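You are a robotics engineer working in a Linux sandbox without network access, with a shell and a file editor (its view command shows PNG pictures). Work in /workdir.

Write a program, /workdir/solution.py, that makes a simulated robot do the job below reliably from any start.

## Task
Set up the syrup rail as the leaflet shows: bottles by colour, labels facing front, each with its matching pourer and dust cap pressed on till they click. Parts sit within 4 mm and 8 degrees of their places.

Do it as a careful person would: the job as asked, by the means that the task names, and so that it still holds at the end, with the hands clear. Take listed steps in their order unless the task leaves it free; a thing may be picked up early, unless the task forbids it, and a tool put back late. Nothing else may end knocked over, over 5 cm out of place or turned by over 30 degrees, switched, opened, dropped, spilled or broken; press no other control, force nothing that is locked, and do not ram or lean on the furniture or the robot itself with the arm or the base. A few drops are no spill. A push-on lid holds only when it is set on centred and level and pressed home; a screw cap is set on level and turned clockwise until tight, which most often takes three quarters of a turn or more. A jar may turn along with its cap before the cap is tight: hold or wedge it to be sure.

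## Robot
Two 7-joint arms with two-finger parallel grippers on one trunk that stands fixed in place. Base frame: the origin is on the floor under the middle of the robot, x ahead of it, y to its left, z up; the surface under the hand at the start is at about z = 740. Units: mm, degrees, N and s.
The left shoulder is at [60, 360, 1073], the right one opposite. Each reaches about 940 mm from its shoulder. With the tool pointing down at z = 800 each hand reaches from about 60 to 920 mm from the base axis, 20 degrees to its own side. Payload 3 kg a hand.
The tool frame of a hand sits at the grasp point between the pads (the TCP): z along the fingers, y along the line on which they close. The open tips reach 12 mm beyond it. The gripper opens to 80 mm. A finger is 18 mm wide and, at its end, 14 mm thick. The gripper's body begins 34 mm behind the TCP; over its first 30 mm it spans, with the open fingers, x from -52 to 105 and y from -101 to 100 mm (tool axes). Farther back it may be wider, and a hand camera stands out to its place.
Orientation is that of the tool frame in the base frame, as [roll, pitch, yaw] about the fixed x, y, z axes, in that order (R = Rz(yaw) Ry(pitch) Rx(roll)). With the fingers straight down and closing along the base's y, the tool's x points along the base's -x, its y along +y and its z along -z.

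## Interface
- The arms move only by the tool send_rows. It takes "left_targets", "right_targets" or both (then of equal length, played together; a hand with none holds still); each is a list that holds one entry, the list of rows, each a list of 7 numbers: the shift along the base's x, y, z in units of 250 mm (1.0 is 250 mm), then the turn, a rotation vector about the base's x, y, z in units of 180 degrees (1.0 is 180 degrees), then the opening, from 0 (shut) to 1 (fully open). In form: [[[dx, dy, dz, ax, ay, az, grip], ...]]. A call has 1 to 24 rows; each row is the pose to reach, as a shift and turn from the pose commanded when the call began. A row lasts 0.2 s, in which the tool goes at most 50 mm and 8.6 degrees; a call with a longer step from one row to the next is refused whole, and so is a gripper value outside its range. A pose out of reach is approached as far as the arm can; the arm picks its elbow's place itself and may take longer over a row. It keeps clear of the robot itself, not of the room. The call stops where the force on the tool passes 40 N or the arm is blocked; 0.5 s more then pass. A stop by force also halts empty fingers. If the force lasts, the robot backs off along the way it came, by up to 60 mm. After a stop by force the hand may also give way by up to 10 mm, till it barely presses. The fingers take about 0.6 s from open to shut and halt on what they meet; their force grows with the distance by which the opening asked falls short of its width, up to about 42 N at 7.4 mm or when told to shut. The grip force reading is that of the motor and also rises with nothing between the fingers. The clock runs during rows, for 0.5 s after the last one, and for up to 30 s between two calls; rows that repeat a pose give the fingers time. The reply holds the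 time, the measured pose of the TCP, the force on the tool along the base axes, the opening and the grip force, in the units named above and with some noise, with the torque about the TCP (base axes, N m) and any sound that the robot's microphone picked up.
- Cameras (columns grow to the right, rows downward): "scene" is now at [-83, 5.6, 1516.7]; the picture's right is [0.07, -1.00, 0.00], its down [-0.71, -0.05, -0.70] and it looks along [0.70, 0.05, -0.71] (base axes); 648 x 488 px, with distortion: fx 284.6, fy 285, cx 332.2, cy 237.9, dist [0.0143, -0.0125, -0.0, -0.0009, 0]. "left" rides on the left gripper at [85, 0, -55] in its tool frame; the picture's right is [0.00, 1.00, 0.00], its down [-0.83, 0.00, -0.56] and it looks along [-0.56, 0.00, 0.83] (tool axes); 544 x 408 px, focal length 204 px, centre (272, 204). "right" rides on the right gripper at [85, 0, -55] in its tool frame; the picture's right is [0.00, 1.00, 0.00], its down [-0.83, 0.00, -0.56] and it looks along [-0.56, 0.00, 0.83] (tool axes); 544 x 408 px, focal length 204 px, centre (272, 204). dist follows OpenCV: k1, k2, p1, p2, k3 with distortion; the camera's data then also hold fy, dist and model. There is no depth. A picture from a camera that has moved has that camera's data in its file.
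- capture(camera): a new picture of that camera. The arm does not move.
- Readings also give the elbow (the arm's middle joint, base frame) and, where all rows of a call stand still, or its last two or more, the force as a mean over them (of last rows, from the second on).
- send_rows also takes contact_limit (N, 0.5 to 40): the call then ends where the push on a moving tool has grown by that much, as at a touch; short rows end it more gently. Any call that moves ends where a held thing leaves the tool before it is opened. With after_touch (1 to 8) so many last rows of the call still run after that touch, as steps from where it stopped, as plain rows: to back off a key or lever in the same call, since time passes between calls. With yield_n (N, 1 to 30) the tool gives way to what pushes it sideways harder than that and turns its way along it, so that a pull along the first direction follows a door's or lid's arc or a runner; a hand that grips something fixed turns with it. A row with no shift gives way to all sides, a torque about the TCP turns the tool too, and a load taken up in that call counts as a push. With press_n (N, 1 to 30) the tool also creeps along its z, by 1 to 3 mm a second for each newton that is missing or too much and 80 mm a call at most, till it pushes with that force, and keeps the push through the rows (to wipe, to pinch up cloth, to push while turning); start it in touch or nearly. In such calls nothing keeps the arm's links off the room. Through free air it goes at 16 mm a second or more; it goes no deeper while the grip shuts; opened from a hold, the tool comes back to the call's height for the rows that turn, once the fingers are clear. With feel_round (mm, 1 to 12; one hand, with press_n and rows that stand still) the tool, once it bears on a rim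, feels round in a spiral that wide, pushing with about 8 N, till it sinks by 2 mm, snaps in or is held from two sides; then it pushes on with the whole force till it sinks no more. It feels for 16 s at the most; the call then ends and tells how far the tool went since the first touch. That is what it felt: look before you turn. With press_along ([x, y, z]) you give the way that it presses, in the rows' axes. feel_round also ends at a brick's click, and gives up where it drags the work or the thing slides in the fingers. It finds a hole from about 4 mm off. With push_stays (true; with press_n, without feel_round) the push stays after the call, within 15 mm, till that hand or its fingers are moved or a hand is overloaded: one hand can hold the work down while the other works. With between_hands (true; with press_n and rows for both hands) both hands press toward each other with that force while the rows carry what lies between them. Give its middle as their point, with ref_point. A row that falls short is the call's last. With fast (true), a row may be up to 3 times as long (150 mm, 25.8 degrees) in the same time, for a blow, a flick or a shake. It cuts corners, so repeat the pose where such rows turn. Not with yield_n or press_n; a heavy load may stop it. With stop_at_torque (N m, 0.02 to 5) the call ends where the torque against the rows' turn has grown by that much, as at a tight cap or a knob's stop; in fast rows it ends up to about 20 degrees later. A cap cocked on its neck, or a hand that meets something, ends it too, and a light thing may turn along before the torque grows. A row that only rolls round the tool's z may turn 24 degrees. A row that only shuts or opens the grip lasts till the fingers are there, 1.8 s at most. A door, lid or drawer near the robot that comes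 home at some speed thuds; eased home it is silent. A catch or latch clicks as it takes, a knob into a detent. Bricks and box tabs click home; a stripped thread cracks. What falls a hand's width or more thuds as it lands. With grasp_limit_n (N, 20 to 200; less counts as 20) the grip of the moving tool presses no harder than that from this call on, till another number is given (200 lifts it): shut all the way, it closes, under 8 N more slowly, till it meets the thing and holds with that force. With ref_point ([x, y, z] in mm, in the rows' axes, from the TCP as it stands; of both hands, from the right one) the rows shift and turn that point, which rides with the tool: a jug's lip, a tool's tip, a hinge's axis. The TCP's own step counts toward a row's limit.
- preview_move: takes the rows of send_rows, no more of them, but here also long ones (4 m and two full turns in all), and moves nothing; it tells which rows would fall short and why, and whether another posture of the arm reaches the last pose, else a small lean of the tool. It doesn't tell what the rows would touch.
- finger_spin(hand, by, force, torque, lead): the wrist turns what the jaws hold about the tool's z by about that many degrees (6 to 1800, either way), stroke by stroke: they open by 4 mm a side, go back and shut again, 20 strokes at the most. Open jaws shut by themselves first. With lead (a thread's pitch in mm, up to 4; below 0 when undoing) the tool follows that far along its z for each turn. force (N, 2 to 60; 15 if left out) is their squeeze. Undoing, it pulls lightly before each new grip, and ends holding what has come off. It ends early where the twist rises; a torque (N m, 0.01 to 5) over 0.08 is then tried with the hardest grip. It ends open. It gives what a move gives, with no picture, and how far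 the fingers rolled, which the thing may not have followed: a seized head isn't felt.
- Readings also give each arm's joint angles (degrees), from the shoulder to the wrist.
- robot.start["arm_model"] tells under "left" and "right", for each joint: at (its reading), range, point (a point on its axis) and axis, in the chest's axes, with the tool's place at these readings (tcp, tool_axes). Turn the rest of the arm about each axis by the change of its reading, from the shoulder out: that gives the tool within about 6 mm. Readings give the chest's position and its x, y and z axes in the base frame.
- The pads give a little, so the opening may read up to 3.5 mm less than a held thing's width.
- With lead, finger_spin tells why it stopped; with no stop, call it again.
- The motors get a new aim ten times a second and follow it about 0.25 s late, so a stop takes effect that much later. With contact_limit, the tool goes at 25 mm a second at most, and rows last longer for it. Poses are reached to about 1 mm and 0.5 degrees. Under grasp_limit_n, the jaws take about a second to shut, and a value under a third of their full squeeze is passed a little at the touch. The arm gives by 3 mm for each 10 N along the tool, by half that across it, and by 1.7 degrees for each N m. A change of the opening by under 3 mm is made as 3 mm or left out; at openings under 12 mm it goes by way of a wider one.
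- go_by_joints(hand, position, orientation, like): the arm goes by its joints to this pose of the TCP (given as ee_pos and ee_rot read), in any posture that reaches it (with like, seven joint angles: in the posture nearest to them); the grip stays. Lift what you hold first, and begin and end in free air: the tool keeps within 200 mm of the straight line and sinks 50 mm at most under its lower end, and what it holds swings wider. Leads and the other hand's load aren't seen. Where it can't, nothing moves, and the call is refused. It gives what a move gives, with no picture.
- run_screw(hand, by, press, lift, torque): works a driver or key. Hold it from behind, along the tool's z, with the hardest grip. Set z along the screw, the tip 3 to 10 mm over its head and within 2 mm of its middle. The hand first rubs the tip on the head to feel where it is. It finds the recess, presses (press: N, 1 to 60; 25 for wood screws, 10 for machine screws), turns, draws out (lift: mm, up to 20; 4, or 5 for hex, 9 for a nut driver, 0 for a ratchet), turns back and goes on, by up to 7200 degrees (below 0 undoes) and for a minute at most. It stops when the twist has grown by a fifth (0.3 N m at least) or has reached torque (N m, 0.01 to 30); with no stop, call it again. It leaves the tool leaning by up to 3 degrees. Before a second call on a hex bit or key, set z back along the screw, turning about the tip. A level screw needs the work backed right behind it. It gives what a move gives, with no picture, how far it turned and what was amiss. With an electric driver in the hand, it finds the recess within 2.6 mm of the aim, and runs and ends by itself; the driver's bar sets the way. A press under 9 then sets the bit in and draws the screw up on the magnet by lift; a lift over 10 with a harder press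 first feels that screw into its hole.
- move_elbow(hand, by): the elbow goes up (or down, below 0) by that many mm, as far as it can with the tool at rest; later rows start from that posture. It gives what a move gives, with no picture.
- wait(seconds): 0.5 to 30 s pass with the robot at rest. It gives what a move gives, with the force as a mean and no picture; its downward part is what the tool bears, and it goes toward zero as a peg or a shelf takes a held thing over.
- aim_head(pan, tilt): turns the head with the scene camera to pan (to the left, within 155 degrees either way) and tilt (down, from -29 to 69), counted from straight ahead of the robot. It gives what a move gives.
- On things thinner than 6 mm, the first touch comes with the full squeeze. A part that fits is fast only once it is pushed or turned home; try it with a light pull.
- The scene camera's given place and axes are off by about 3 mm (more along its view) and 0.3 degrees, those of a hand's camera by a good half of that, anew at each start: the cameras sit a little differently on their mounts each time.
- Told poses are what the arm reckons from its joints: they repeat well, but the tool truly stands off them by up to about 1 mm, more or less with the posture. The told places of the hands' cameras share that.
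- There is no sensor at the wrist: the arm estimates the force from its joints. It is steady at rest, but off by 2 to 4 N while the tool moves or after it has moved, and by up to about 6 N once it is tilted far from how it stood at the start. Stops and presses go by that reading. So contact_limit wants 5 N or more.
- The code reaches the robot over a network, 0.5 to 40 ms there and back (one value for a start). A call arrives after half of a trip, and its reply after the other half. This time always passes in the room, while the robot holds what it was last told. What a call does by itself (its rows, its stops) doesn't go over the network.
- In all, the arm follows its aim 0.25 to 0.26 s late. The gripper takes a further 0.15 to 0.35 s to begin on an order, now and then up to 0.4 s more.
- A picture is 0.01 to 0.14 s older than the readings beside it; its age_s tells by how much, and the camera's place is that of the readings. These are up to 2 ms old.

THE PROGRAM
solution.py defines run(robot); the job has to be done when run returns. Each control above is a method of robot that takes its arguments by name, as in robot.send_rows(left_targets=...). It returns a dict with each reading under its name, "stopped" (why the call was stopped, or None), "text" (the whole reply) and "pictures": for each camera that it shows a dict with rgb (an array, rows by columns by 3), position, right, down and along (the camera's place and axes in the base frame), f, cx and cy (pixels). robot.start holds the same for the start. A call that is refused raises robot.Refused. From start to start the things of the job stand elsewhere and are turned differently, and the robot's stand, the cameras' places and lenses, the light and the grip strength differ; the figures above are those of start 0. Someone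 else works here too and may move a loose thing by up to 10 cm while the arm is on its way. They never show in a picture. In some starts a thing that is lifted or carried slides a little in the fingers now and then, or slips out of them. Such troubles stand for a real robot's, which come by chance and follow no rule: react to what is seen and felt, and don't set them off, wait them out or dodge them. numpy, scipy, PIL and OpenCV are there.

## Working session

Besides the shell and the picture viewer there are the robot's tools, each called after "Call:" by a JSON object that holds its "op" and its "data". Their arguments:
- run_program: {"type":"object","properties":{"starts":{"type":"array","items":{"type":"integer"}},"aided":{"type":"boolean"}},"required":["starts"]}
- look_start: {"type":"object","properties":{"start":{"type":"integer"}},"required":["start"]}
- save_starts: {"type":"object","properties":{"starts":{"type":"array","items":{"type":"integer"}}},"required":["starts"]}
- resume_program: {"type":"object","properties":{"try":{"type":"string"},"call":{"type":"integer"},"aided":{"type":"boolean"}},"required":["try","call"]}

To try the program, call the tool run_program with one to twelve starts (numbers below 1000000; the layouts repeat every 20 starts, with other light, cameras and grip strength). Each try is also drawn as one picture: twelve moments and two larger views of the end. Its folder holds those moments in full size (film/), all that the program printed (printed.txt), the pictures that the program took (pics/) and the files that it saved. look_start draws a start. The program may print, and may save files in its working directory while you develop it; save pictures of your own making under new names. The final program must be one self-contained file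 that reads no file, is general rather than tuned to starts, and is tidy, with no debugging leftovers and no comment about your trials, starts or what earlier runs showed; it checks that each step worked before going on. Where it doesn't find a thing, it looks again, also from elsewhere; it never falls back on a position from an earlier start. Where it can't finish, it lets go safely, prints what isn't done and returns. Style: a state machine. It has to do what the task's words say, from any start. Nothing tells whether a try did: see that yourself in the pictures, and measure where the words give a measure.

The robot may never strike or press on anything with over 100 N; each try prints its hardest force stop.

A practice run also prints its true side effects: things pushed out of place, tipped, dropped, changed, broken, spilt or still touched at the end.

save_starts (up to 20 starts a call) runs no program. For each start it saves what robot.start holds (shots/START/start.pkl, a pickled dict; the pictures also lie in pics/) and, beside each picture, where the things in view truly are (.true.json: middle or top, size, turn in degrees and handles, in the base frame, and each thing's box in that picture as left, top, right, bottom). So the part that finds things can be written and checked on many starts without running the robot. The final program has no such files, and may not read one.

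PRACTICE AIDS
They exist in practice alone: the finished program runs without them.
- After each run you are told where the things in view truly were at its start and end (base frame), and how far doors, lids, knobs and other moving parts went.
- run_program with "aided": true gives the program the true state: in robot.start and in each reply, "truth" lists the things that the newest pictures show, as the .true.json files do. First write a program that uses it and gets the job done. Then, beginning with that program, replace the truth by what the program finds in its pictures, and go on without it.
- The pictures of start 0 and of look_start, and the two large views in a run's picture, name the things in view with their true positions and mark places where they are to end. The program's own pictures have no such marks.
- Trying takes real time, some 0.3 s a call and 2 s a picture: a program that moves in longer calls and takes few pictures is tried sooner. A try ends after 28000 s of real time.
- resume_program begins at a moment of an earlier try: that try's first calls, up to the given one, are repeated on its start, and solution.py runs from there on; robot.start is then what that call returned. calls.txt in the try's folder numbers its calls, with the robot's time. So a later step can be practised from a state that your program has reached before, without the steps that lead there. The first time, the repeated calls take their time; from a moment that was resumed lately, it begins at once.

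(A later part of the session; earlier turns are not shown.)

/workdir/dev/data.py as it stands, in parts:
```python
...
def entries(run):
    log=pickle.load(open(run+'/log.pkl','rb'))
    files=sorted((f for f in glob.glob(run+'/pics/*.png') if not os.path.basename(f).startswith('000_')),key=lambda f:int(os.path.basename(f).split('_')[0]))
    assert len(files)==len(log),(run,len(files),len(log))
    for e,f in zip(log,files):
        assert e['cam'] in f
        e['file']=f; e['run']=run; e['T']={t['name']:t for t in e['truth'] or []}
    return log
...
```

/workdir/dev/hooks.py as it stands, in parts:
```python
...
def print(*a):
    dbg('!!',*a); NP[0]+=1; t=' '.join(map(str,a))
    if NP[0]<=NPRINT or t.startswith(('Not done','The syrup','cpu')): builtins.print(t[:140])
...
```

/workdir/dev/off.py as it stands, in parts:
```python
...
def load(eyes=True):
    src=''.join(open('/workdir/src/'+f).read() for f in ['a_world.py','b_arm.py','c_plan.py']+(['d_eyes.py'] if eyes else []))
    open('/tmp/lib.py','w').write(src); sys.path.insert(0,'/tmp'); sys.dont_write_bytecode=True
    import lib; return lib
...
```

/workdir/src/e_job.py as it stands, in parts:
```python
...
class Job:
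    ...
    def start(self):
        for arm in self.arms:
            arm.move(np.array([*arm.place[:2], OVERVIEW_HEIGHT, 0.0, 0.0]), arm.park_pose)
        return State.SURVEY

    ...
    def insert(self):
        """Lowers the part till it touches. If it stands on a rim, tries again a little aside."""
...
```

Call:
{"op": "run_program", "data": {"starts": [200,201,202,203,204,205,206,207,208,209]}}

```text
start 200: the program ran to its end; ended at 550 s after 376 calls; force stops 0; side effects: none; picture: runs/017_start200/film.png
truly, at the start (base frame, mm): syrup rail middle [718.0, 33.0, 762.0], turned 170.0 degrees; small grenadine bottle middle [637.0, 174.0, 824.0], turned -67.0 degrees; small mint bottle middle [718.0, 339.0, 824.0], turned -114.0 degrees; small banana bottle middle [830.0, 210.0, 824.0], turned -88.0 degrees; small curacao bottle middle [494.0, 249.0, 824.0], turned -111.0 degrees; small violet bottle middle [594.0, 336.0, 824.0], turned -19.0 degrees; red pourer middle [627.0, -134.0, 780.0], turned -73.0 degrees; red dust cap middle [546.0, -224.0, 777.0], turned -73.0 degrees; green pourer middle [478.0, -180.0, 780.0], turned -73.0 degrees; green dust cap middle [695.0, -178.0, 777.0], turned -73.0 degrees; yellow pourer middle [677.0, -119.0, 780.0], turned -73.0 degrees; yellow dust cap middle [496.0, -240.0, 777.0], turned -73.0 degrees; blue pourer middle [528.0, -165.0, 780.0], turned -73.0 degrees; blue dust cap middle [596.0, -209.0, 777.0], turned -73.0 degrees; purple pourer middle [577.0, -150.0, 780.0], turned -73.0 degrees; purple dust cap middle [645.0, -194.0, 777.0], turned -73.0 degrees
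truly, at the end (base frame, mm): syrup rail middle [718.0, 33.0, 762.0], turned 170.0 degrees; small grenadine bottle middle [856.0, 7.0, 830.0], turned 169.0 degrees; small mint bottle middle [787.0, 20.0, 830.0], turned 169.0 degrees; small banana bottle middle [719.0, 32.0, 830.0], turned 170.0 degrees; small curacao bottle middle [649.0, 45.0, 830.0], turned 167.0 degrees; small violet bottle middle [580.0, 56.0, 830.0], turned 170.0 degrees; red pourer middle [856.0, 7.0, 930.0], turned -85.0 degrees; red dust cap middle [856.0, 7.0, 960.0], turned 38.0 degrees; green pourer middle [787.0, 20.0, 930.0], turned -113.0 degrees; green dust cap middle [787.0, 20.0, 960.0], turned -53.0 degrees; yellow pourer middle [719.0, 32.0, 930.0], turned -53.0 degrees; yellow dust cap middle [719.0, 32.0, 960.0], turned -43.0 degrees; blue pourer middle [649.0, 45.0, 930.0], turned -86.0 degrees; blue dust cap middle [649.0, 45.0, 960.0], turned -70.0 degrees; purple pourer middle [580.0, 56.0, 930.0], turned -52.0 degrees; purple dust cap middle [580.0, 56.0, 960.0], turned -52.0 degrees
The syrup rail is set up.

start 201: the program ran to its end; ended at 662 s after 454 calls; force stops 0; side effects: none; picture: runs/017_start201/film.png
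truly, at the start (base frame, mm): syrup rail middle [766.0, 12.0, 762.0], turned -159.0 degrees; small grenadine bottle middle [697.0, 159.0, 824.0], turned -84.0 degrees; small mint bottle middle [851.0, 327.0, 824.0], turned -130.0 degrees; small banana bottle middle [770.0, 290.0, 824.0], turned -176.0 degrees; small curacao bottle middle [515.0, 132.0, 824.0], turned -127.0 degrees; small violet bottle middle [618.0, 293.0, 824.0], turned -36.0 degrees; red pourer middle [805.0, -239.0, 780.0], turned -113.0 degrees; red dust cap middle [685.0, -255.0, 777.0], turned -113.0 degrees; green pourer middle [661.0, -178.0, 780.0], turned -113.0 degrees; green dust cap middle [828.0, -316.0, 777.0], turned -113.0 degrees; yellow pourer middle [853.0, -259.0, 780.0], turned -113.0 degrees; yellow dust cap middle [637.0, -235.0, 777.0], turned -113.0 degrees; blue pourer middle [709.0, -198.0, 780.0], turned -113.0 degrees; blue dust cap middle [733.0, -276.0, 777.0], turned -113.0 degrees; purple pourer middle [757.0, -218.0, 780.0], turned -113.0 degrees; purple dust cap middle [781.0, -296.0, 777.0], turned -113.0 degrees
truly, at the end (base frame, mm): syrup rail middle [766.0, 12.0, 762.0], turned -159.0 degrees; small grenadine bottle middle [896.0, 62.0, 830.0], turned -159.0 degrees; small mint bottle middle [831.0, 35.0, 830.0], turned -157.0 degrees; small banana bottle middle [768.0, 12.0, 830.0], turned -159.0 degrees; small curacao bottle middle [702.0, -11.0, 830.0], turned -159.0 degrees; small violet bottle middle [635.0, -39.0, 830.0], turned -159.0 degrees; red pourer middle [896.0, 62.0, 930.0], turned 178.0 degrees; red dust cap middle [896.0, 62.0, 960.0], turned 148.0 degrees; green pourer middle [831.0, 35.0, 930.0], turned -137.0 degrees; green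 dust cap middle [831.0, 35.0, 960.0], turned -30.0 degrees; yellow pourer middle [768.0, 12.0, 930.0], turned -92.0 degrees; yellow dust cap middle [768.0, 12.0, 960.0], turned 59.0 degrees; blue pourer middle [702.0, -11.0, 930.0], turned -92.0 degrees; blue dust cap middle [702.0, -11.0, 960.0], turned -76.0 degrees; purple pourer middle [635.0, -39.0, 930.0], turned -92.0 degrees; purple dust cap middle [635.0, -39.0, 960.0], turned -77.0 degrees
grasp, red bottle: the left arm was stopped: stopped in row 5 (left hand): the held thing left the tool; the commanded pose is now the measured one
The syrup rail is set up.

start 202: the program ran to its end; ended at 563 s after 388 calls; force stops 0; side effects: none; picture: runs/017_start202/film.png
truly, at the start (base frame, mm): syrup rail middle [632.0, 98.0, 762.0], turned -63.0 degrees; small grenadine bottle middle [647.0, 341.0, 824.0], turned 41.0 degrees; small mint bottle middle [727.0, 483.0, 824.0], turned -128.0 degrees; small banana bottle middle [847.0, 213.0, 824.0], turned -106.0 degrees; small curacao bottle middle [490.0, 326.0, 824.0], turned -3.0 degrees; small violet bottle middle [550.0, 422.0, 824.0], turned 121.0 degrees; red pourer middle [664.0, -183.0, 780.0], turned -81.0 degrees; red dust cap middle [570.0, -260.0, 777.0], turned -81.0 degrees; green pourer middle [510.0, -206.0, 780.0], turned -81.0 degrees; green dust cap middle [725.0, -237.0, 777.0], turned -81.0 degrees; yellow pourer middle [715.0, -175.0, 780.0], turned -81.0 degrees; yellow dust cap middle [519.0, -268.0, 777.0], turned -81.0 degrees; blue pourer middle [561.0, -198.0, 780.0], turned -81.0 degrees; blue dust cap middle [622.0, -252.0, 777.0], turned -81.0 degrees; purple pourer middle [613.0, -191.0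, 780.0], turned -81.0 degrees; purple dust cap middle [673.0, -244.0, 777.0], turned -81.0 degrees
truly, at the end (base frame, mm): syrup rail middle [632.0, 98.0, 762.0], turned -63.0 degrees; small grenadine bottle middle [569.0, 223.0, 830.0], turned -62.0 degrees; small mint bottle middle [602.0, 160.0, 830.0], turned -62.0 degrees; small banana bottle middle [633.0, 98.0, 830.0], turned -64.0 degrees; small curacao bottle middle [664.0, 35.0, 830.0], turned -63.0 degrees; small violet bottle middle [697.0, -29.0, 830.0], turned -63.0 degrees; red pourer middle [569.0, 223.0, 930.0], turned -24.0 degrees; red dust cap middle [569.0, 223.0, 960.0], turned -60.0 degrees; green pourer middle [602.0, 160.0, 930.0], turned -24.0 degrees; green dust cap middle [602.0, 160.0, 960.0], turned -58.0 degrees; yellow pourer middle [633.0, 98.0, 930.0], turned -24.0 degrees; yellow dust cap middle [633.0, 98.0, 960.0], turned -57.0 degrees; blue pourer middle [664.0, 35.0, 930.0], turned -83.0 degrees; blue dust cap middle [664.0, 35.0, 960.0], turned -72.0 degrees; purple pourer middle [697.0, -29.0, 930.0], turned -83.0 degrees; purple dust cap middle [697.0, -29.0, 960.0], turned -72.0 degrees
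grasp, yellow bottle: the left arm was stopped: stopped in row 5 (left hand): the held thing left the tool; the commanded pose is now the measured one
The syrup rail is set up.

start 203: the program ran to its end; ended at 617 s after 401 calls; force stops 0; side effects: none; picture: runs/017_start203/film.png
truly, at the start (base frame, mm): syrup rail middle [726.0, 141.0, 762.0], turned 94.0 degrees; small grenadine bottle middle [569.0, 266.0, 824.0], turned -36.0 degrees; small mint bottle middle [617.0, 388.0, 824.0], turned -141.0 degrees; small banana bottle middle [732.0, 388.0, 824.0], turned -56.0 degrees; small curacao bottle middle [444.0, 279.0, 824.0], turned -129.0 degrees; small violet bottle middle [526.0, 492.0, 824.0], turned -64.0 degrees; red pourer middle [697.0, -135.0, 780.0], turned -83.0 degrees; red dust cap middle [601.0, -209.0, 777.0], turned -83.0 degrees; green pourer middle [542.0, -154.0, 780.0], turned -83.0 degrees; green dust cap middle [756.0, -190.0, 777.0], turned -83.0 degrees; yellow pourer middle [748.0, -129.0, 780.0], turned -83.0 degrees; yellow dust cap middle [549.0, -215.0, 777.0], turned -83.0 degrees; blue pourer middle [594.0, -148.0, 780.0], turned -83.0 degrees; blue dust cap middle [653.0, -203.0, 777.0], turned -83.0 degrees; purple pourer middle [645.0, -141.0, 780.0], turned -83.0 degrees; purple dust cap middle [704.0, -197.0, 777.0], turned -83.0 degrees
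truly, at the end (base frame, mm): syrup rail middle [727.0, 141.0, 762.0], turned 94.0 degrees; small grenadine bottle middle [737.0, 0.0, 830.0], turned 94.0 degrees; small mint bottle middle [733.0, 70.0, 830.0], turned 93.0 degrees; small banana bottle middle [728.0, 140.0, 830.0], turned 93.0 degrees; small curacao bottle middle [722.0, 211.0, 830.0], turned 95.0 degrees; small violet bottle middle [718.0, 280.0, 830.0], turned 93.0 degrees; red pourer middle [737.0, 0.0, 930.0], turned -64.0 degrees; red dust cap middle [737.0, 0.0, 960.0], turned -66.0 degrees; green pourer middle [733.0, 70.0, 930.0], turned -93.0 degrees; green dust cap middle [733.0, 70.0, 960.0], turned 131.0 degrees; yellow pourer middle [728.0, 140.0, 930.0], turned 162.0 degrees; yellow dust cap middle [728.0, 140.0, 960.0], turned -63.0 degrees; blue pourer middle [722.0, 211.0, 930.0], turned -79.0 degrees; blue dust cap middle [722.0, 211.0, 960.0], turned 114.0 degrees; purple pourer middle [718.0, 280.0, 930.0], turned -79.0 degrees; purple dust cap middle [718.0, 280.0, 960.0], turned 162.0 degrees
The syrup rail is set up.

start 204: the program ran to its end; ended at 534 s after 373 calls; force stops 0; side effects: none; picture: runs/017_start204/film.png
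truly, at the start (base frame, mm): syrup rail middle [611.0, 194.0, 762.0], turned -6.0 degrees; small grenadine bottle middle [678.0, 315.0, 824.0], turned -141.0 degrees; small mint bottle middle [710.0, 500.0, 824.0], turned -137.0 degrees; small banana bottle middle [803.0, 381.0, 824.0], turned -50.0 degrees; small curacao bottle middle [485.0, 418.0, 824.0], turned -116.0 degrees; small violet bottle middle [518.0, 506.0, 824.0], turned -73.0 degrees; red pourer middle [627.0, 4.0, 780.0], turned -76.0 degrees; red dust cap middle [541.0, -81.0, 777.0], turned -76.0 degrees; green pourer middle [476.0, -34.0, 780.0], turned -76.0 degrees; green dust cap middle [693.0, -43.0, 777.0], turned -76.0 degrees; yellow pourer middle [677.0, 17.0, 780.0], turned -76.0 degrees; yellow dust cap middle [491.0, -94.0, 777.0], turned -76.0 degrees; blue pourer middle [526.0, -21.0, 780.0], turned -76.0 degrees; blue dust cap middle [592.0, -69.0, 777.0], turned -76.0 degrees; purple pourer middle [577.0, -8.0, 780.0], turned -76.0 degrees; purple dust cap middle [642.0, -56.0, 777.0], turned -76.0 degrees
truly, at the end (base frame, mm): syrup rail middle [611.0, 194.0, 762.0], turned -6.0 degrees; small grenadine bottle middle [472.0, 208.0, 830.0], turned -4.0 degrees; small mint bottle middle [542.0, 201.0, 830.0], turned -5.0 degrees; small banana bottle middle [612.0, 194.0, 830.0], turned -6.0 degrees; small curacao bottle middle [682.0, 187.0, 830.0], turned -5.0 degrees; small violet bottle middle [751.0, 182.0, 830.0], turned -5.0 degrees; red pourer middle [472.0, 208.0, 930.0], turned -66.0 degrees; red dust cap middle [472.0, 208.0, 960.0], turned -47.0 degrees; green pourer middle [542.0, 201.0, 930.0], turned -52.0 degrees; green dust cap middle [542.0, 201.0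, 960.0], turned -66.0 degrees; yellow pourer middle [612.0, 194.0, 930.0], turned -66.0 degrees; yellow dust cap middle [612.0, 194.0, 960.0], turned -67.0 degrees; blue pourer middle [682.0, 187.0, 930.0], turned -66.0 degrees; blue dust cap middle [682.0, 187.0, 960.0], turned -66.0 degrees; purple pourer middle [751.0, 182.0, 930.0], turned -81.0 degrees; purple dust cap middle [751.0, 182.0, 960.0], turned -67.0 degrees
The syrup rail is set up.

start 205: the program ran to its end; ended at 564 s after 377 calls; force stops 0; side effects: none; picture: runs/017_start205/film.png
truly, at the start (base frame, mm): syrup rail middle [661.0, -1.0, 762.0], turned 25.0 degrees; small grenadine bottle middle [702.0, 241.0, 824.0], turned -78.0 degrees; small mint bottle middle [728.0, 392.0, 824.0], turned -90.0 degrees; small banana bottle middle [910.0, 227.0, 824.0], turned -112.0 degrees; small curacao bottle middle [544.0, 260.0, 824.0], turned -80.0 degrees; small violet bottle middle [631.0, 390.0, 824.0], turned -67.0 degrees; red pourer middle [725.0, -211.0, 780.0], turned -78.0 degrees; red dust cap middle [636.0, -293.0, 777.0], turned -78.0 degrees; green pourer middle [572.0, -244.0, 780.0], turned -78.0 degrees; green dust cap middle [788.0, -261.0, 777.0], turned -78.0 degrees; yellow pourer middle [775.0, -200.0, 780.0], turned -78.0 degrees; yellow dust cap middle [585.0, -304.0, 777.0], turned -78.0 degrees; blue pourer middle [623.0, -233.0, 780.0], turned -78.0 degrees; blue dust cap middle [687.0, -283.0, 777.0], turned -78.0 degrees; purple pourer middle [674.0, -222.0, 780.0], turned -78.0 degrees; purple dust cap middle [738.0, -272.0, 777.0], turned -78.0 degrees
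truly, at the end (base frame, mm): syrup rail middle [661.0, -1.0, 762.0], turned 25.0 degrees; small grenadine bottle middle [535.0, -61.0, 830.0], turned 25.0 degrees; small mint bottle middle [598.0, -29.0, 830.0], turned 24.0 degrees; small banana bottle middle [662.0, 0.0, 830.0], turned 25.0 degrees; small curacao bottle middle [726.0, 29.0, 830.0], turned 25.0 degrees; small violet bottle middle [789.0, 59.0, 830.0], turned 26.0 degrees; red pourer middle [535.0, -61.0, 930.0], turned -68.0 degrees; red dust cap middle [535.0, -61.0, 960.0], turned -51.0 degrees; green pourer middle [598.0, -29.0, 930.0], turned -69.0 degrees; green dust cap middle [598.0, -29.0, 960.0], turned -69.0 degrees; yellow pourer middle [662.0, 0.0, 930.0], turned -69.0 degrees; yellow dust cap middle [662.0, 0.0, 960.0], turned -52.0 degrees; blue pourer middle [726.0, 29.0, 930.0], turned -68.0 degrees; blue dust cap middle [726.0, 29.0, 960.0], turned -51.0 degrees; purple pourer middle [789.0, 59.0, 930.0], turned 83.0 degrees; purple dust cap middle [789.0, 59.0, 960.0], turned 128.0 degrees
The syrup rail is set up.

start 206: the program ran to its end; ended at 574 s after 393 calls; force stops 0; side effects: none; picture: runs/017_start206/film.png
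truly, at the start (base frame, mm): syrup rail middle [653.0, 164.0, 762.0], turned 154.0 degrees; small grenadine bottle middle [653.0, 352.0, 824.0], turned 174.0 degrees; small mint bottle middle [718.0, 447.0, 824.0], turned -140.0 degrees; small banana bottle middle [735.0, 345.0, 824.0], turned -69.0 degrees; small curacao bottle middle [494.0, 369.0, 824.0], turned -103.0 degrees; small violet bottle middle [595.0, 483.0, 824.0], turned -18.0 degrees; red pourer middle [620.0, -190.0, 780.0], turned -119.0 degrees; red dust cap middle [499.0, -193.0, 777.0], turned -119.0 degrees; green pourer middle [484.0, -114.0, 780.0], turned -119.0 degrees; green dust cap middle [636.0, -269.0, 777.0], turned -119.0 degrees; yellow pourer middle [666.0, -215.0, 780.0], turned -119.0 degrees; yellow dust cap middle [454.0, -168.0, 777.0], turned -119.0 degrees; blue pourer middle [530.0, -139.0, 780.0], turned -119.0 degrees; blue dust cap middle [545.0, -219.0, 777.0], turned -119.0 degrees; purple pourer middle [575.0, -164.0, 780.0], turned -119.0 degrees; purple dust cap middle [590.0, -244.0, 777.0], turned -119.0 degrees
truly, at the end (base frame, mm): syrup rail middle [653.0, 164.0, 762.0], turned 154.0 degrees; small grenadine bottle middle [779.0, 101.0, 830.0], turned 151.0 degrees; small mint bottle middle [717.0, 132.0, 830.0], turned 153.0 degrees; small banana bottle middle [653.0, 165.0, 830.0], turned 153.0 degrees; small curacao bottle middle [591.0, 197.0, 830.0], turned 155.0 degrees; small violet bottle middle [527.0, 227.0, 830.0], turned 153.0 degrees; red pourer middle [779.0, 101.0, 930.0], turned -101.0 degrees; red dust cap middle [779.0, 101.0, 960.0], turned -97.0 degrees; green pourer middle [717.0, 132.0, 930.0], turned -87.0 degrees; green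 dust cap middle [717.0, 132.0, 960.0], turned 79.0 degrees; yellow pourer middle [653.0, 165.0, 930.0], turned 49.0 degrees; yellow dust cap middle [653.0, 165.0, 960.0], turned -76.0 degrees; blue pourer middle [591.0, 197.0, 930.0], turned -100.0 degrees; blue dust cap middle [591.0, 197.0, 960.0], turned -80.0 degrees; purple pourer middle [527.0, 227.0, 930.0], turned -116.0 degrees; purple dust cap middle [527.0, 227.0, 960.0], turned -87.0 degrees
The syrup rail is set up.

start 207: the program ran to its end; ended at 559 s after 374 calls; force stops 0; side effects: none; picture: runs/017_start207/film.png
truly, at the start (base frame, mm): syrup rail middle [676.0, 33.0, 762.0], turned -91.0 degrees; small grenadine bottle middle [696.0, 291.0, 824.0], turned -63.0 degrees; small mint bottle middle [763.0, 382.0, 824.0], turned -142.0 degrees; small banana bottle middle [892.0, 165.0, 824.0], turned -52.0 degrees; small curacao bottle middle [536.0, 257.0, 824.0], turned -109.0 degrees; small violet bottle middle [525.0, 361.0, 824.0], turned -43.0 degrees; red pourer middle [768.0, -242.0, 780.0], turned -87.0 degrees; red dust cap middle [668.0, -310.0, 777.0], turned -87.0 degrees; green pourer middle [612.0, -251.0, 780.0], turned -87.0 degrees; green dust cap middle [824.0, -301.0, 777.0], turned -87.0 degrees; yellow pourer middle [820.0, -239.0, 780.0], turned -87.0 degrees; yellow dust cap middle [616.0, -313.0, 777.0], turned -87.0 degrees; blue pourer middle [664.0, -248.0, 780.0], turned -87.0 degrees; blue dust cap middle [720.0, -307.0, 777.0], turned -87.0 degrees; purple pourer middle [716.0, -245.0, 780.0], turned -87.0 degrees; purple dust cap middle [772.0, -304.0, 777.0], turned -87.0 degrees
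truly, at the end (base frame, mm): syrup rail middle [676.0, 33.0, 762.0], turned -91.0 degrees; small grenadine bottle middle [679.0, 173.0, 830.0], turned -91.0 degrees; small mint bottle middle [678.0, 103.0, 830.0], turned -90.0 degrees; small banana bottle middle [677.0, 33.0, 830.0], turned -91.0 degrees; small curacao bottle middle [675.0, -39.0, 830.0], turned -90.0 degrees; small violet bottle middle [675.0, -106.0, 830.0], turned -91.0 degrees; red pourer middle [679.0, 173.0, 930.0], turned 48.0 degrees; red dust cap middle [679.0, 173.0, 960.0], turned 123.0 degrees; green pourer middle [678.0, 103.0, 930.0], turned -57.0 degrees; green dust cap middle [678.0, 103.0, 960.0], turned -42.0 degrees; yellow pourer middle [677.0, 33.0, 930.0], turned -72.0 degrees; yellow dust cap middle [677.0, 33.0, 960.0], turned -54.0 degrees; blue pourer middle [675.0, -39.0, 930.0], turned -87.0 degrees; blue dust cap middle [675.0, -39.0, 960.0], turned -49.0 degrees; purple pourer middle [675.0, -106.0, 930.0], turned -27.0 degrees; purple dust cap middle [675.0, -106.0, 960.0], turned -57.0 degrees
The syrup rail is set up.

start 208: the program ran to its end; ended at 631 s after 419 calls; force stops 0; side effects: none; picture: runs/017_start208/film.png
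truly, at the start (base frame, mm): syrup rail middle [757.0, 42.0, 762.0], turned -83.0 degrees; small grenadine bottle middle [570.0, 181.0, 824.0], turned -62.0 degrees; small mint bottle middle [756.0, 404.0, 824.0], turned -130.0 degrees; small banana bottle middle [848.0, 306.0, 824.0], turned -55.0 degrees; small curacao bottle middle [612.0, 285.0, 824.0], turned 109.0 degrees; small violet bottle middle [669.0, 432.0, 824.0], turned -79.0 degrees; red pourer middle [700.0, -233.0, 780.0], turned -104.0 degrees; red dust cap middle [584.0, -268.0, 777.0], turned -104.0 degrees; green pourer middle [549.0, -195.0, 780.0], turned -104.0 degrees; green dust cap middle [735.0, -306.0, 777.0], turned -104.0 degrees; yellow pourer middle [750.0, -246.0, 780.0], turned -104.0 degrees; yellow dust cap middle [534.0, -255.0, 777.0], turned -104.0 degrees; blue pourer middle [599.0, -208.0, 780.0], turned -104.0 degrees; blue dust cap middle [634.0, -281.0, 777.0], turned -104.0 degrees; purple pourer middle [650.0, -221.0, 780.0], turned -104.0 degrees; purple dust cap middle [685.0, -293.0, 777.0], turned -104.0 degrees
truly, at the end (base frame, mm): syrup rail middle [757.0, 42.0, 762.0], turned -83.0 degrees; small grenadine bottle middle [742.0, 182.0, 830.0], turned -84.0 degrees; small mint bottle middle [751.0, 112.0, 830.0], turned -83.0 degrees; small banana bottle middle [759.0, 43.0, 830.0], turned -84.0 degrees; small curacao bottle middle [766.0, -27.0, 830.0], turned -83.0 degrees; small violet bottle middle [774.0, -96.0, 830.0], turned -84.0 degrees; red pourer middle [742.0, 182.0, 930.0], turned -172.0 degrees; red dust cap middle [742.0, 182.0, 960.0], turned 66.0 degrees; green pourer middle [751.0, 112.0, 930.0], turned -97.0 degrees; green dust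 cap middle [751.0, 112.0, 960.0], turned 72.0 degrees; yellow pourer middle [759.0, 43.0, 930.0], turned 68.0 degrees; yellow dust cap middle [759.0, 43.0, 960.0], turned 86.0 degrees; blue pourer middle [766.0, -27.0, 930.0], turned -98.0 degrees; blue dust cap middle [766.0, -27.0, 960.0], turned -97.0 degrees; purple pourer middle [774.0, -96.0, 930.0], turned -68.0 degrees; purple dust cap middle [774.0, -96.0, 960.0], turned -89.0 degrees
The syrup rail is set up.

start 209: the program ran to its end; ended at 537 s after 373 calls; force stops 0; side effects: none; picture: runs/017_start209/film.png
truly, at the start (base frame, mm): syrup rail middle [614.0, 185.0, 762.0], turned -9.0 degrees; small grenadine bottle middle [652.0, 349.0, 824.0], turned -76.0 degrees; small mint bottle middle [779.0, 503.0, 824.0], turned -127.0 degrees; small banana bottle middle [760.0, 323.0, 824.0], turned -73.0 degrees; small curacao bottle middle [490.0, 364.0, 824.0], turned -106.0 degrees; small violet bottle middle [574.0, 455.0, 824.0], turned -57.0 degrees; red pourer middle [612.0, 5.0, 780.0], turned -63.0 degrees; red dust cap middle [548.0, -98.0, 777.0], turned -63.0 degrees; green pourer middle [473.0, -67.0, 780.0], turned -63.0 degrees; green dust cap middle [686.0, -26.0, 777.0], turned -63.0 degrees; yellow pourer middle [658.0, 29.0, 780.0], turned -63.0 degrees; yellow dust cap middle [502.0, -122.0, 777.0], turned -63.0 degrees; blue pourer middle [519.0, -43.0, 780.0], turned -63.0 degrees; blue dust cap middle [594.0, -74.0, 777.0], turned -63.0 degrees; purple pourer middle [566.0, -19.0, 780.0], turned -63.0 degrees; purple dust cap middle [640.0, -50.0, 777.0], turned -63.0 degrees
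truly, at the end (base frame, mm): syrup rail middle [614.0, 185.0, 762.0], turned -9.0 degrees; small grenadine bottle middle [478.0, 207.0, 830.0], turned -9.0 degrees; small mint bottle middle [546.0, 195.0, 830.0], turned -8.0 degrees; small banana bottle middle [615.0, 186.0, 830.0], turned -10.0 degrees; small curacao bottle middle [684.0, 175.0, 830.0], turned -9.0 degrees; small violet bottle middle [754.0, 164.0, 830.0], turned -9.0 degrees; red pourer middle [478.0, 207.0, 930.0], turned -56.0 degrees; red dust cap middle [478.0, 207.0, 960.0], turned -42.0 degrees; green pourer middle [546.0, 195.0, 930.0], turned -41.0 degrees; green dust cap middle [546.0, 195.0, 960.0], turned -55.0 degrees; yellow pourer middle [615.0, 186.0, 930.0], turned -72.0 degrees; yellow dust cap middle [615.0, 186.0, 960.0], turned -74.0 degrees; blue pourer middle [684.0, 175.0, 930.0], turned -71.0 degrees; blue dust cap middle [684.0, 175.0, 960.0], turned -70.0 degrees; purple pourer middle [754.0, 164.0, 930.0], turned -57.0 degrees; purple dust cap middle [754.0, 164.0, 960.0], turned -59.0 degrees
The syrup rail is set up.
```

```bash
cd /workdir; cp solution.py dev/solution_baseline.py; ls runs | tail -30; ls runs/017_start201; cat dev/off.py; cat dev/data.py
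```

```text
014_start5
014_start8
015_start101
015_start102
015_start104
015_start106
015_start107
015_start109
015_start110
015_start111
015_start112
015_start113
015_start114
015_start115
016_start120
016_start121
016_start122
016_start123
016_start124
016_start125
017_start200
017_start201
017_start202
017_start203
017_start204
017_start205
017_start206
017_start207
017_start208
017_start209
calls.txt
film
film.png
pics
printed.txt
solution.py
"""offline helpers: truth -> things"""
import sys,glob; sys.path.insert(0,'/workdir/dev')
from data import *
import cv2
def load(eyes=True):
    src=''.join(open('/workdir/src/'+f).read() for f in ['a_world.py','b_arm.py','c_plan.py']+(['d_eyes.py'] if eyes else []))
    open('/tmp/lib.py','w').write(src); sys.path.insert(0,'/tmp'); sys.dont_write_bytecode=True
    import lib; return lib
RUNS=['runs/008_start0']+sorted(glob.glob('runs/01[123]_*'),key=lambda r:int(r.split('start')[1]))
NAMES={'red':'grenadine','green':'mint','yellow':'banana','blue':'curacao','purple':'violet'}
def tname(p): return {'bottle':f'small {NAMES[p.colour]} bottle','pourer':f'{p.colour} pourer','cap':f'{p.colour} dust cap'}[p.kind]
MID={'bottle':84,'pourer':15.75,'cap':13}
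def true_world(L,e,es=None):
    w=L.World()
    for p in w.parts.values():
        b,f,d=e['parts'][str(p)]; p.base,p.frame,p.done=b,f,d
        t=e['T'].get(tname(p))
        if t:
            p.base=np.array(t['centre'])-L.UP*MID[p.kind]; p.frame=L.spin(t['yaw']-90 if p.kind=='bottle' else 0)
            if abs(p.base[2]-764)<1: p.base[2]=764
    last=(es or [e])[-1]['blocks']
    pl=lambda a:(np.array([a[0],a[1],740.]),L.spin(a[2]))
    w.rail=L.Block(*pl(last['rail']),L.RAIL_SIZE); w.tray=L.Block(*pl(last['tray']),L.TRAY_SIZE); w.leaflet=L.Leaflet(*pl(last['leaflet']))
    w.pockets=dict(zip(L.COLOURS,L.POCKETS))
    return w
np.set_printoptions(precision=2,suppress=True,linewidth=200)

class FakeArm:
    def __init__(s,e,shift=np.zeros(3)):
        a=e['arm']; s.side=e['cam']; s.place,s.axes,s.gap=a['place'],a['axes'],a['gap']; s.camera_shift=shift; s.held=None
    def hold(s,part):
        s.held=part; s.held_base=s.axes.T@(part.base-s.place); s.held_frame=s.axes.T@part.frame
def draw(L,view,edges,scale=4,crop=None,colour=(0,255,0)):
    im=cv2.resize(np.clip(view.rgb*170,0,255).astype(np.uint8),None,fx=scale,fy=scale,interpolation=cv2.INTER_CUBIC)
    pts=[]
    for ed in edges:
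        if len(ed[0])==0: continue
        px=view.project(ed[0]); pts.append(px)
        for q,n in zip((px+0.5)*scale-0.5,ed[1]):
            cv2.circle(im,(int(q[0]*16),int(q[1]*16)),16,colour if ed[2] else (255,0,255),-1,cv2.LINE_AA,4)
    if crop and pts:
        pts=np.vstack(pts); c=((pts.min(0)+pts.max(0))/2*scale).astype(int)
        im=cv2.copyMakeBorder(im,crop[1],crop[1],crop[0],crop[0],0)
        im=im[c[1]+crop[1]//2:c[1]+crop[1]//2+crop[1],c[0]+crop[0]//2:c[0]+crop[0]//2+crop[0]]
    return (im[::-1,::-1] if view.gripper is not None else im).copy()
class Rig:
    """views of a run with white balance and pad calibration"""
    def __init__(s,L,run):
        s.L=L; s.es=entries(run); s.white={}; s.shift={}
        for e in s.es[:3]:
            a=FakeArm(e) if e['arm'] else None; w={}; v=L.View(picture(e),a,w); s.white[e['cam']]=list(w.values())[0]
            if a:
                th,_=L.fit([v],v.gripper,np.hstack([np.eye(3)*6,np.zeros((3,3))])); s.shift[e['cam']]=-v.gripper.local(th.base)
    def view(s,e):
        s.arm=a=FakeArm(e,s.shift[e['cam']]) if e['arm'] else None
        return s.L.View(picture(e),a,{a:s.white[e['cam']]})
def part_of(w,e): c,k=e['part'].split(); return w.parts[k,c]
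def cropped(v,point,half):
    c=v.project(point[None])[0].astype(int); x0,y0=max(0,c[0]-half[0]),max(0,c[1]-half[1])
    v.rgb=v.rgb[y0:y0+2*half[1],x0:x0+2*half[0]].copy(); v.centre=v.centre-[x0,y0]; v.shades={}; return v
def dataset(L,want,step=1):
    """(entry, view, true part, others, arm)"""
    out=[]
    for r in RUNS[::step]:
        rig=Rig(L,r)
        for e in rig.es:
            if e['part']=='None' or not e['arm']: continue
            w=true_world(L,e,rig.es); p=want(e,w,part_of(w,e))
            if p is None or tname(p) not in e['T']: continue
            v=cropped(rig.view(e),p.at(110 if p.kind=='bottle' else 15),(70,125) if p.kind=='bottle' else (45,80))
            out.append((e,v,p,[t for t in w.things() if t is not p],rig.arm))
    return out
import pickle,glob,json,os,numpy as np
from PIL import Image
def entries(run):
    log=pickle.load(open(run+'/log.pkl','rb'))
    files=sorted((f for f in glob.glob(run+'/pics/*.png') if not os.path.basename(f).startswith('000_')),key=lambda f:int(os.path.basename(f).split('_')[0]))
    assert len(files)==len(log),(run,len(files),len(log))
    for e,f in zip(log,files):
        assert e['cam'] in f
        e['file']=f; e['run']=run; e['T']={t['name']:t for t in e['truth'] or []}
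    return log
def picture(e):
    p=json.load(open(e['file'].replace('.png','.json'))); p['rgb']=np.array(Image.open(e['file']).convert('RGB')); return p
def find(run,n): return next(e for e in entries(run) if e['n']==n)
def sheet(ims,out,cols,scale=1):
    ims=[Image.fromarray(m) if isinstance(m,np.ndarray) else m for m in ims]
    ims=[m.resize((int(m.width*scale),int(m.height*scale)),Image.BICUBIC if scale>1 else Image.LANCZOS) if scale!=1 else m for m in ims]
    w=max(m.width for m in ims);h=max(m.height for m in ims)
    W=Image.new('RGB',(w*min(cols,len(ims)),h*((len(ims)+cols-1)//cols)))
    for i,m in enumerate(ims): W.paste(m,((i%cols)*w,(i//cols)*h))
    W.save(out)
```

View /workdir/runs/017_start201/film.png

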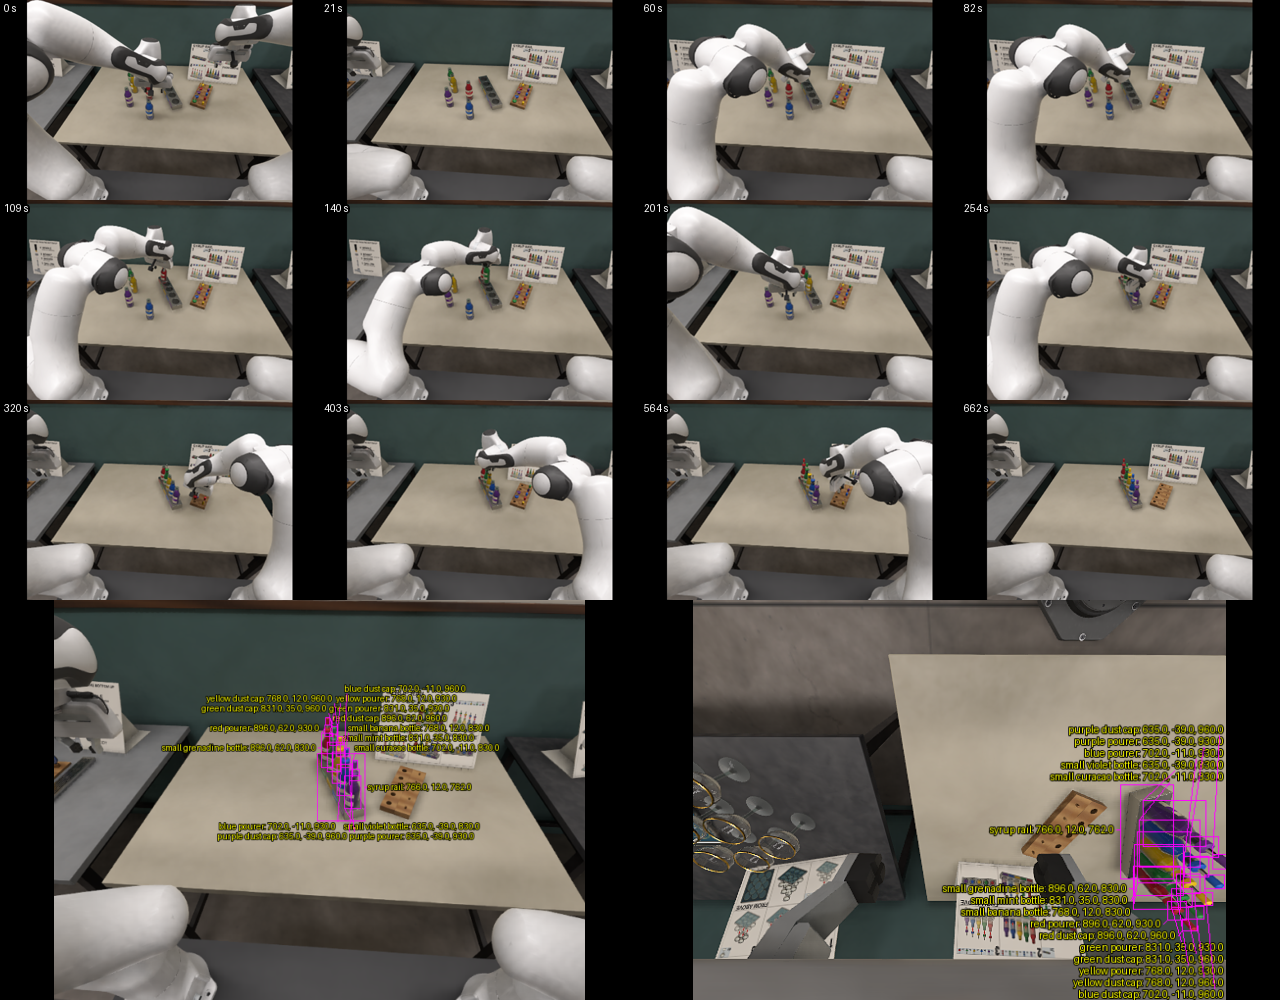

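```bash
cd /workdir; cat > /tmp/a.py <<'E'
import sys; sys.path.insert(0,'dev')
from off import *
for r in sorted(glob.glob('runs/016_*')):
    es=entries(r); seen={}
    for e in es:
        for n,t in e['T'].items():
            if t.get('tilt',0)>20:
                k=(n,tuple(np.round(np.array(t['centre'])/8)))
                seen.setdefault(k,[]).append((e['n'],e['state'],t))
    print(r)
    for k,v in seen.items():
        if len(v)>2: print('  ',k[0],len(v),v[0][0],v[-1][0],{a:b for a,b in v[0][2].items() if a in('centre','tilt','yaw')})
print(v[0][2])
import pickle
s=pickle.load(open(glob.glob('shots/*/start.pkl')[0],'rb')); print(s['arm_model']['left']['range'],s['arm_model']['right']['range'])
E
python3 -B /tmp/a.py
```

```text
runs/016_start120
   green pourer 75 204 545 {'centre': [469.0, -95.0, 754.0], 'yaw': 36.0, 'tilt': 93}
   blue pourer 6 291 311 {'centre': [538.0, -64.0, 754.0], 'yaw': -22.0, 'tilt': 93}
   blue pourer 49 328 545 {'centre': [399.0, -625.0, 754.0], 'yaw': -86.0, 'tilt': 93}
   purple pourer 29 372 494 {'centre': [624.0, -79.0, 754.0], 'yaw': -70.0, 'tilt': 93}
   yellow dust cap 6 501 521 {'centre': [597.0, -148.0, 772.0], 'yaw': -5.0, 'tilt': 89}
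   purple pourer 10 501 545 {'centre': [607.0, -34.0, 754.0], 'yaw': 117.0, 'tilt': 93}
runs/016_start121
   small curacao bottle 83 186 576 {'centre': [591.0, 129.0, 766.0], 'yaw': -151.0, 'tilt': 90}
   green pourer 7 300 328 {'centre': [704.0, -156.0, 762.0], 'yaw': -143.0, 'tilt': 61}
   green pourer 51 334 576 {'centre': [704.0, -153.0, 761.0], 'yaw': -150.0, 'tilt': 62}
   yellow pourer 48 352 576 {'centre': [881.0, -142.0, 754.0], 'yaw': -9.0, 'tilt': 93}
   purple pourer 31 426 576 {'centre': [710.0, -264.0, 778.0], 'yaw': 12.0, 'tilt': 93}
   red dust cap 6 522 545 {'centre': [605.0, -209.0, 748.0], 'yaw': -111.0, 'tilt': 88}
runs/016_start122
   yellow pourer 67 233 536 {'centre': [709.0, -129.0, 754.0], 'yaw': 143.0, 'tilt': 93}
   red pourer 6 300 320 {'centre': [589.0, -35.0, 754.0], 'yaw': -42.0, 'tilt': 93}
   red pourer 45 337 536 {'centre': [416.0, -553.0, 754.0], 'yaw': -73.0, 'tilt': 93}
   blue dust cap 7 419 443 {'centre': [528.0, -135.0, 748.0], 'yaw': 85.0, 'tilt': 89}
runs/016_start123
   yellow pourer 3 227 243 {'centre': [711.0, -88.0, 760.0], 'yaw': -106.0, 'tilt': 66}
   yellow pourer 65 250 569 {'centre': [717.0, -87.0, 758.0], 'yaw': -125.0, 'tilt': 72}
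   blue dust cap 32 418 569 {'centre': [614.0, -39.0, 748.0], 'yaw': -22.0, 'tilt': 88}
   purple dust cap 16 497 569 {'centre': [680.0, -22.0, 748.0], 'yaw': -15.0, 'tilt': 90}
runs/016_start124
   purple pourer 105 220 682 {'centre': [716.0, 75.0, 754.0], 'yaw': -60.0, 'tilt': 93}
   blue pourer 29 267 397 {'centre': [504.0, 125.0, 754.0], 'yaw': -150.0, 'tilt': 93}
   yellow dust cap 34 404 633 {'centre': [534.0, 56.0, 748.0], 'yaw': 63.0, 'tilt': 90}
   blue pourer 65 404 682 {'centre': [510.0, 153.0, 754.0], 'yaw': -145.0, 'tilt': 93}
   yellow dust cap 10 467 527 {'centre': [618.0, 192.0, 977.0], 'yaw': 46.0, 'tilt': 97}
   yellow dust cap 4 471 531 {'centre': [620.0, 192.0, 976.0], 'yaw': 44.0, 'tilt': 98}
   green dust cap 29 559 682 {'centre': [681.0, -9.0, 772.0], 'yaw': 26.0, 'tilt': 88}
   yellow dust cap 11 639 682 {'centre': [627.0, 78.0, 748.0], 'yaw': 102.0, 'tilt': 88}
runs/016_start125
   blue pourer 58 230 482 {'centre': [787.0, -38.0, 754.0], 'yaw': -71.0, 'tilt': 93}
   yellow pourer 41 304 482 {'centre': [645.0, -77.0, 754.0], 'yaw': -80.0, 'tilt': 93}
   green pourer 7 351 375 {'centre': [614.0, -88.0, 754.0], 'yaw': -38.0, 'tilt': 92}
   red pourer 23 382 482 {'centre': [696.0, -152.0, 754.0], 'yaw': -140.0, 'tilt': 93}
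   green pourer 23 382 482 {'centre': [605.0, -91.0, 754.0], 'yaw': -65.0, 'tilt': 93}
{'name': 'green pourer', 'centre': [605.0, -91.0, 754.0], 'size': [29.0, 29.0, 68.0], 'yaw': -65.0, 'tilt': 93, 'foot_top_z': [732.0, 776.0]}
[[-164.0, 164.0], [-99.0, 99.0], [-164.0, 164.0], [6.0, 174.0], [-164.0, 164.0], [-33.0, 179.0], [-209.0, 119.0]] [[-164.0, 164.0], [-99.0, 99.0], [-164.0, 164.0], [6.0, 174.0], [-164.0, 164.0], [-33.0, 179.0], [-209.0, 119.0]]
```

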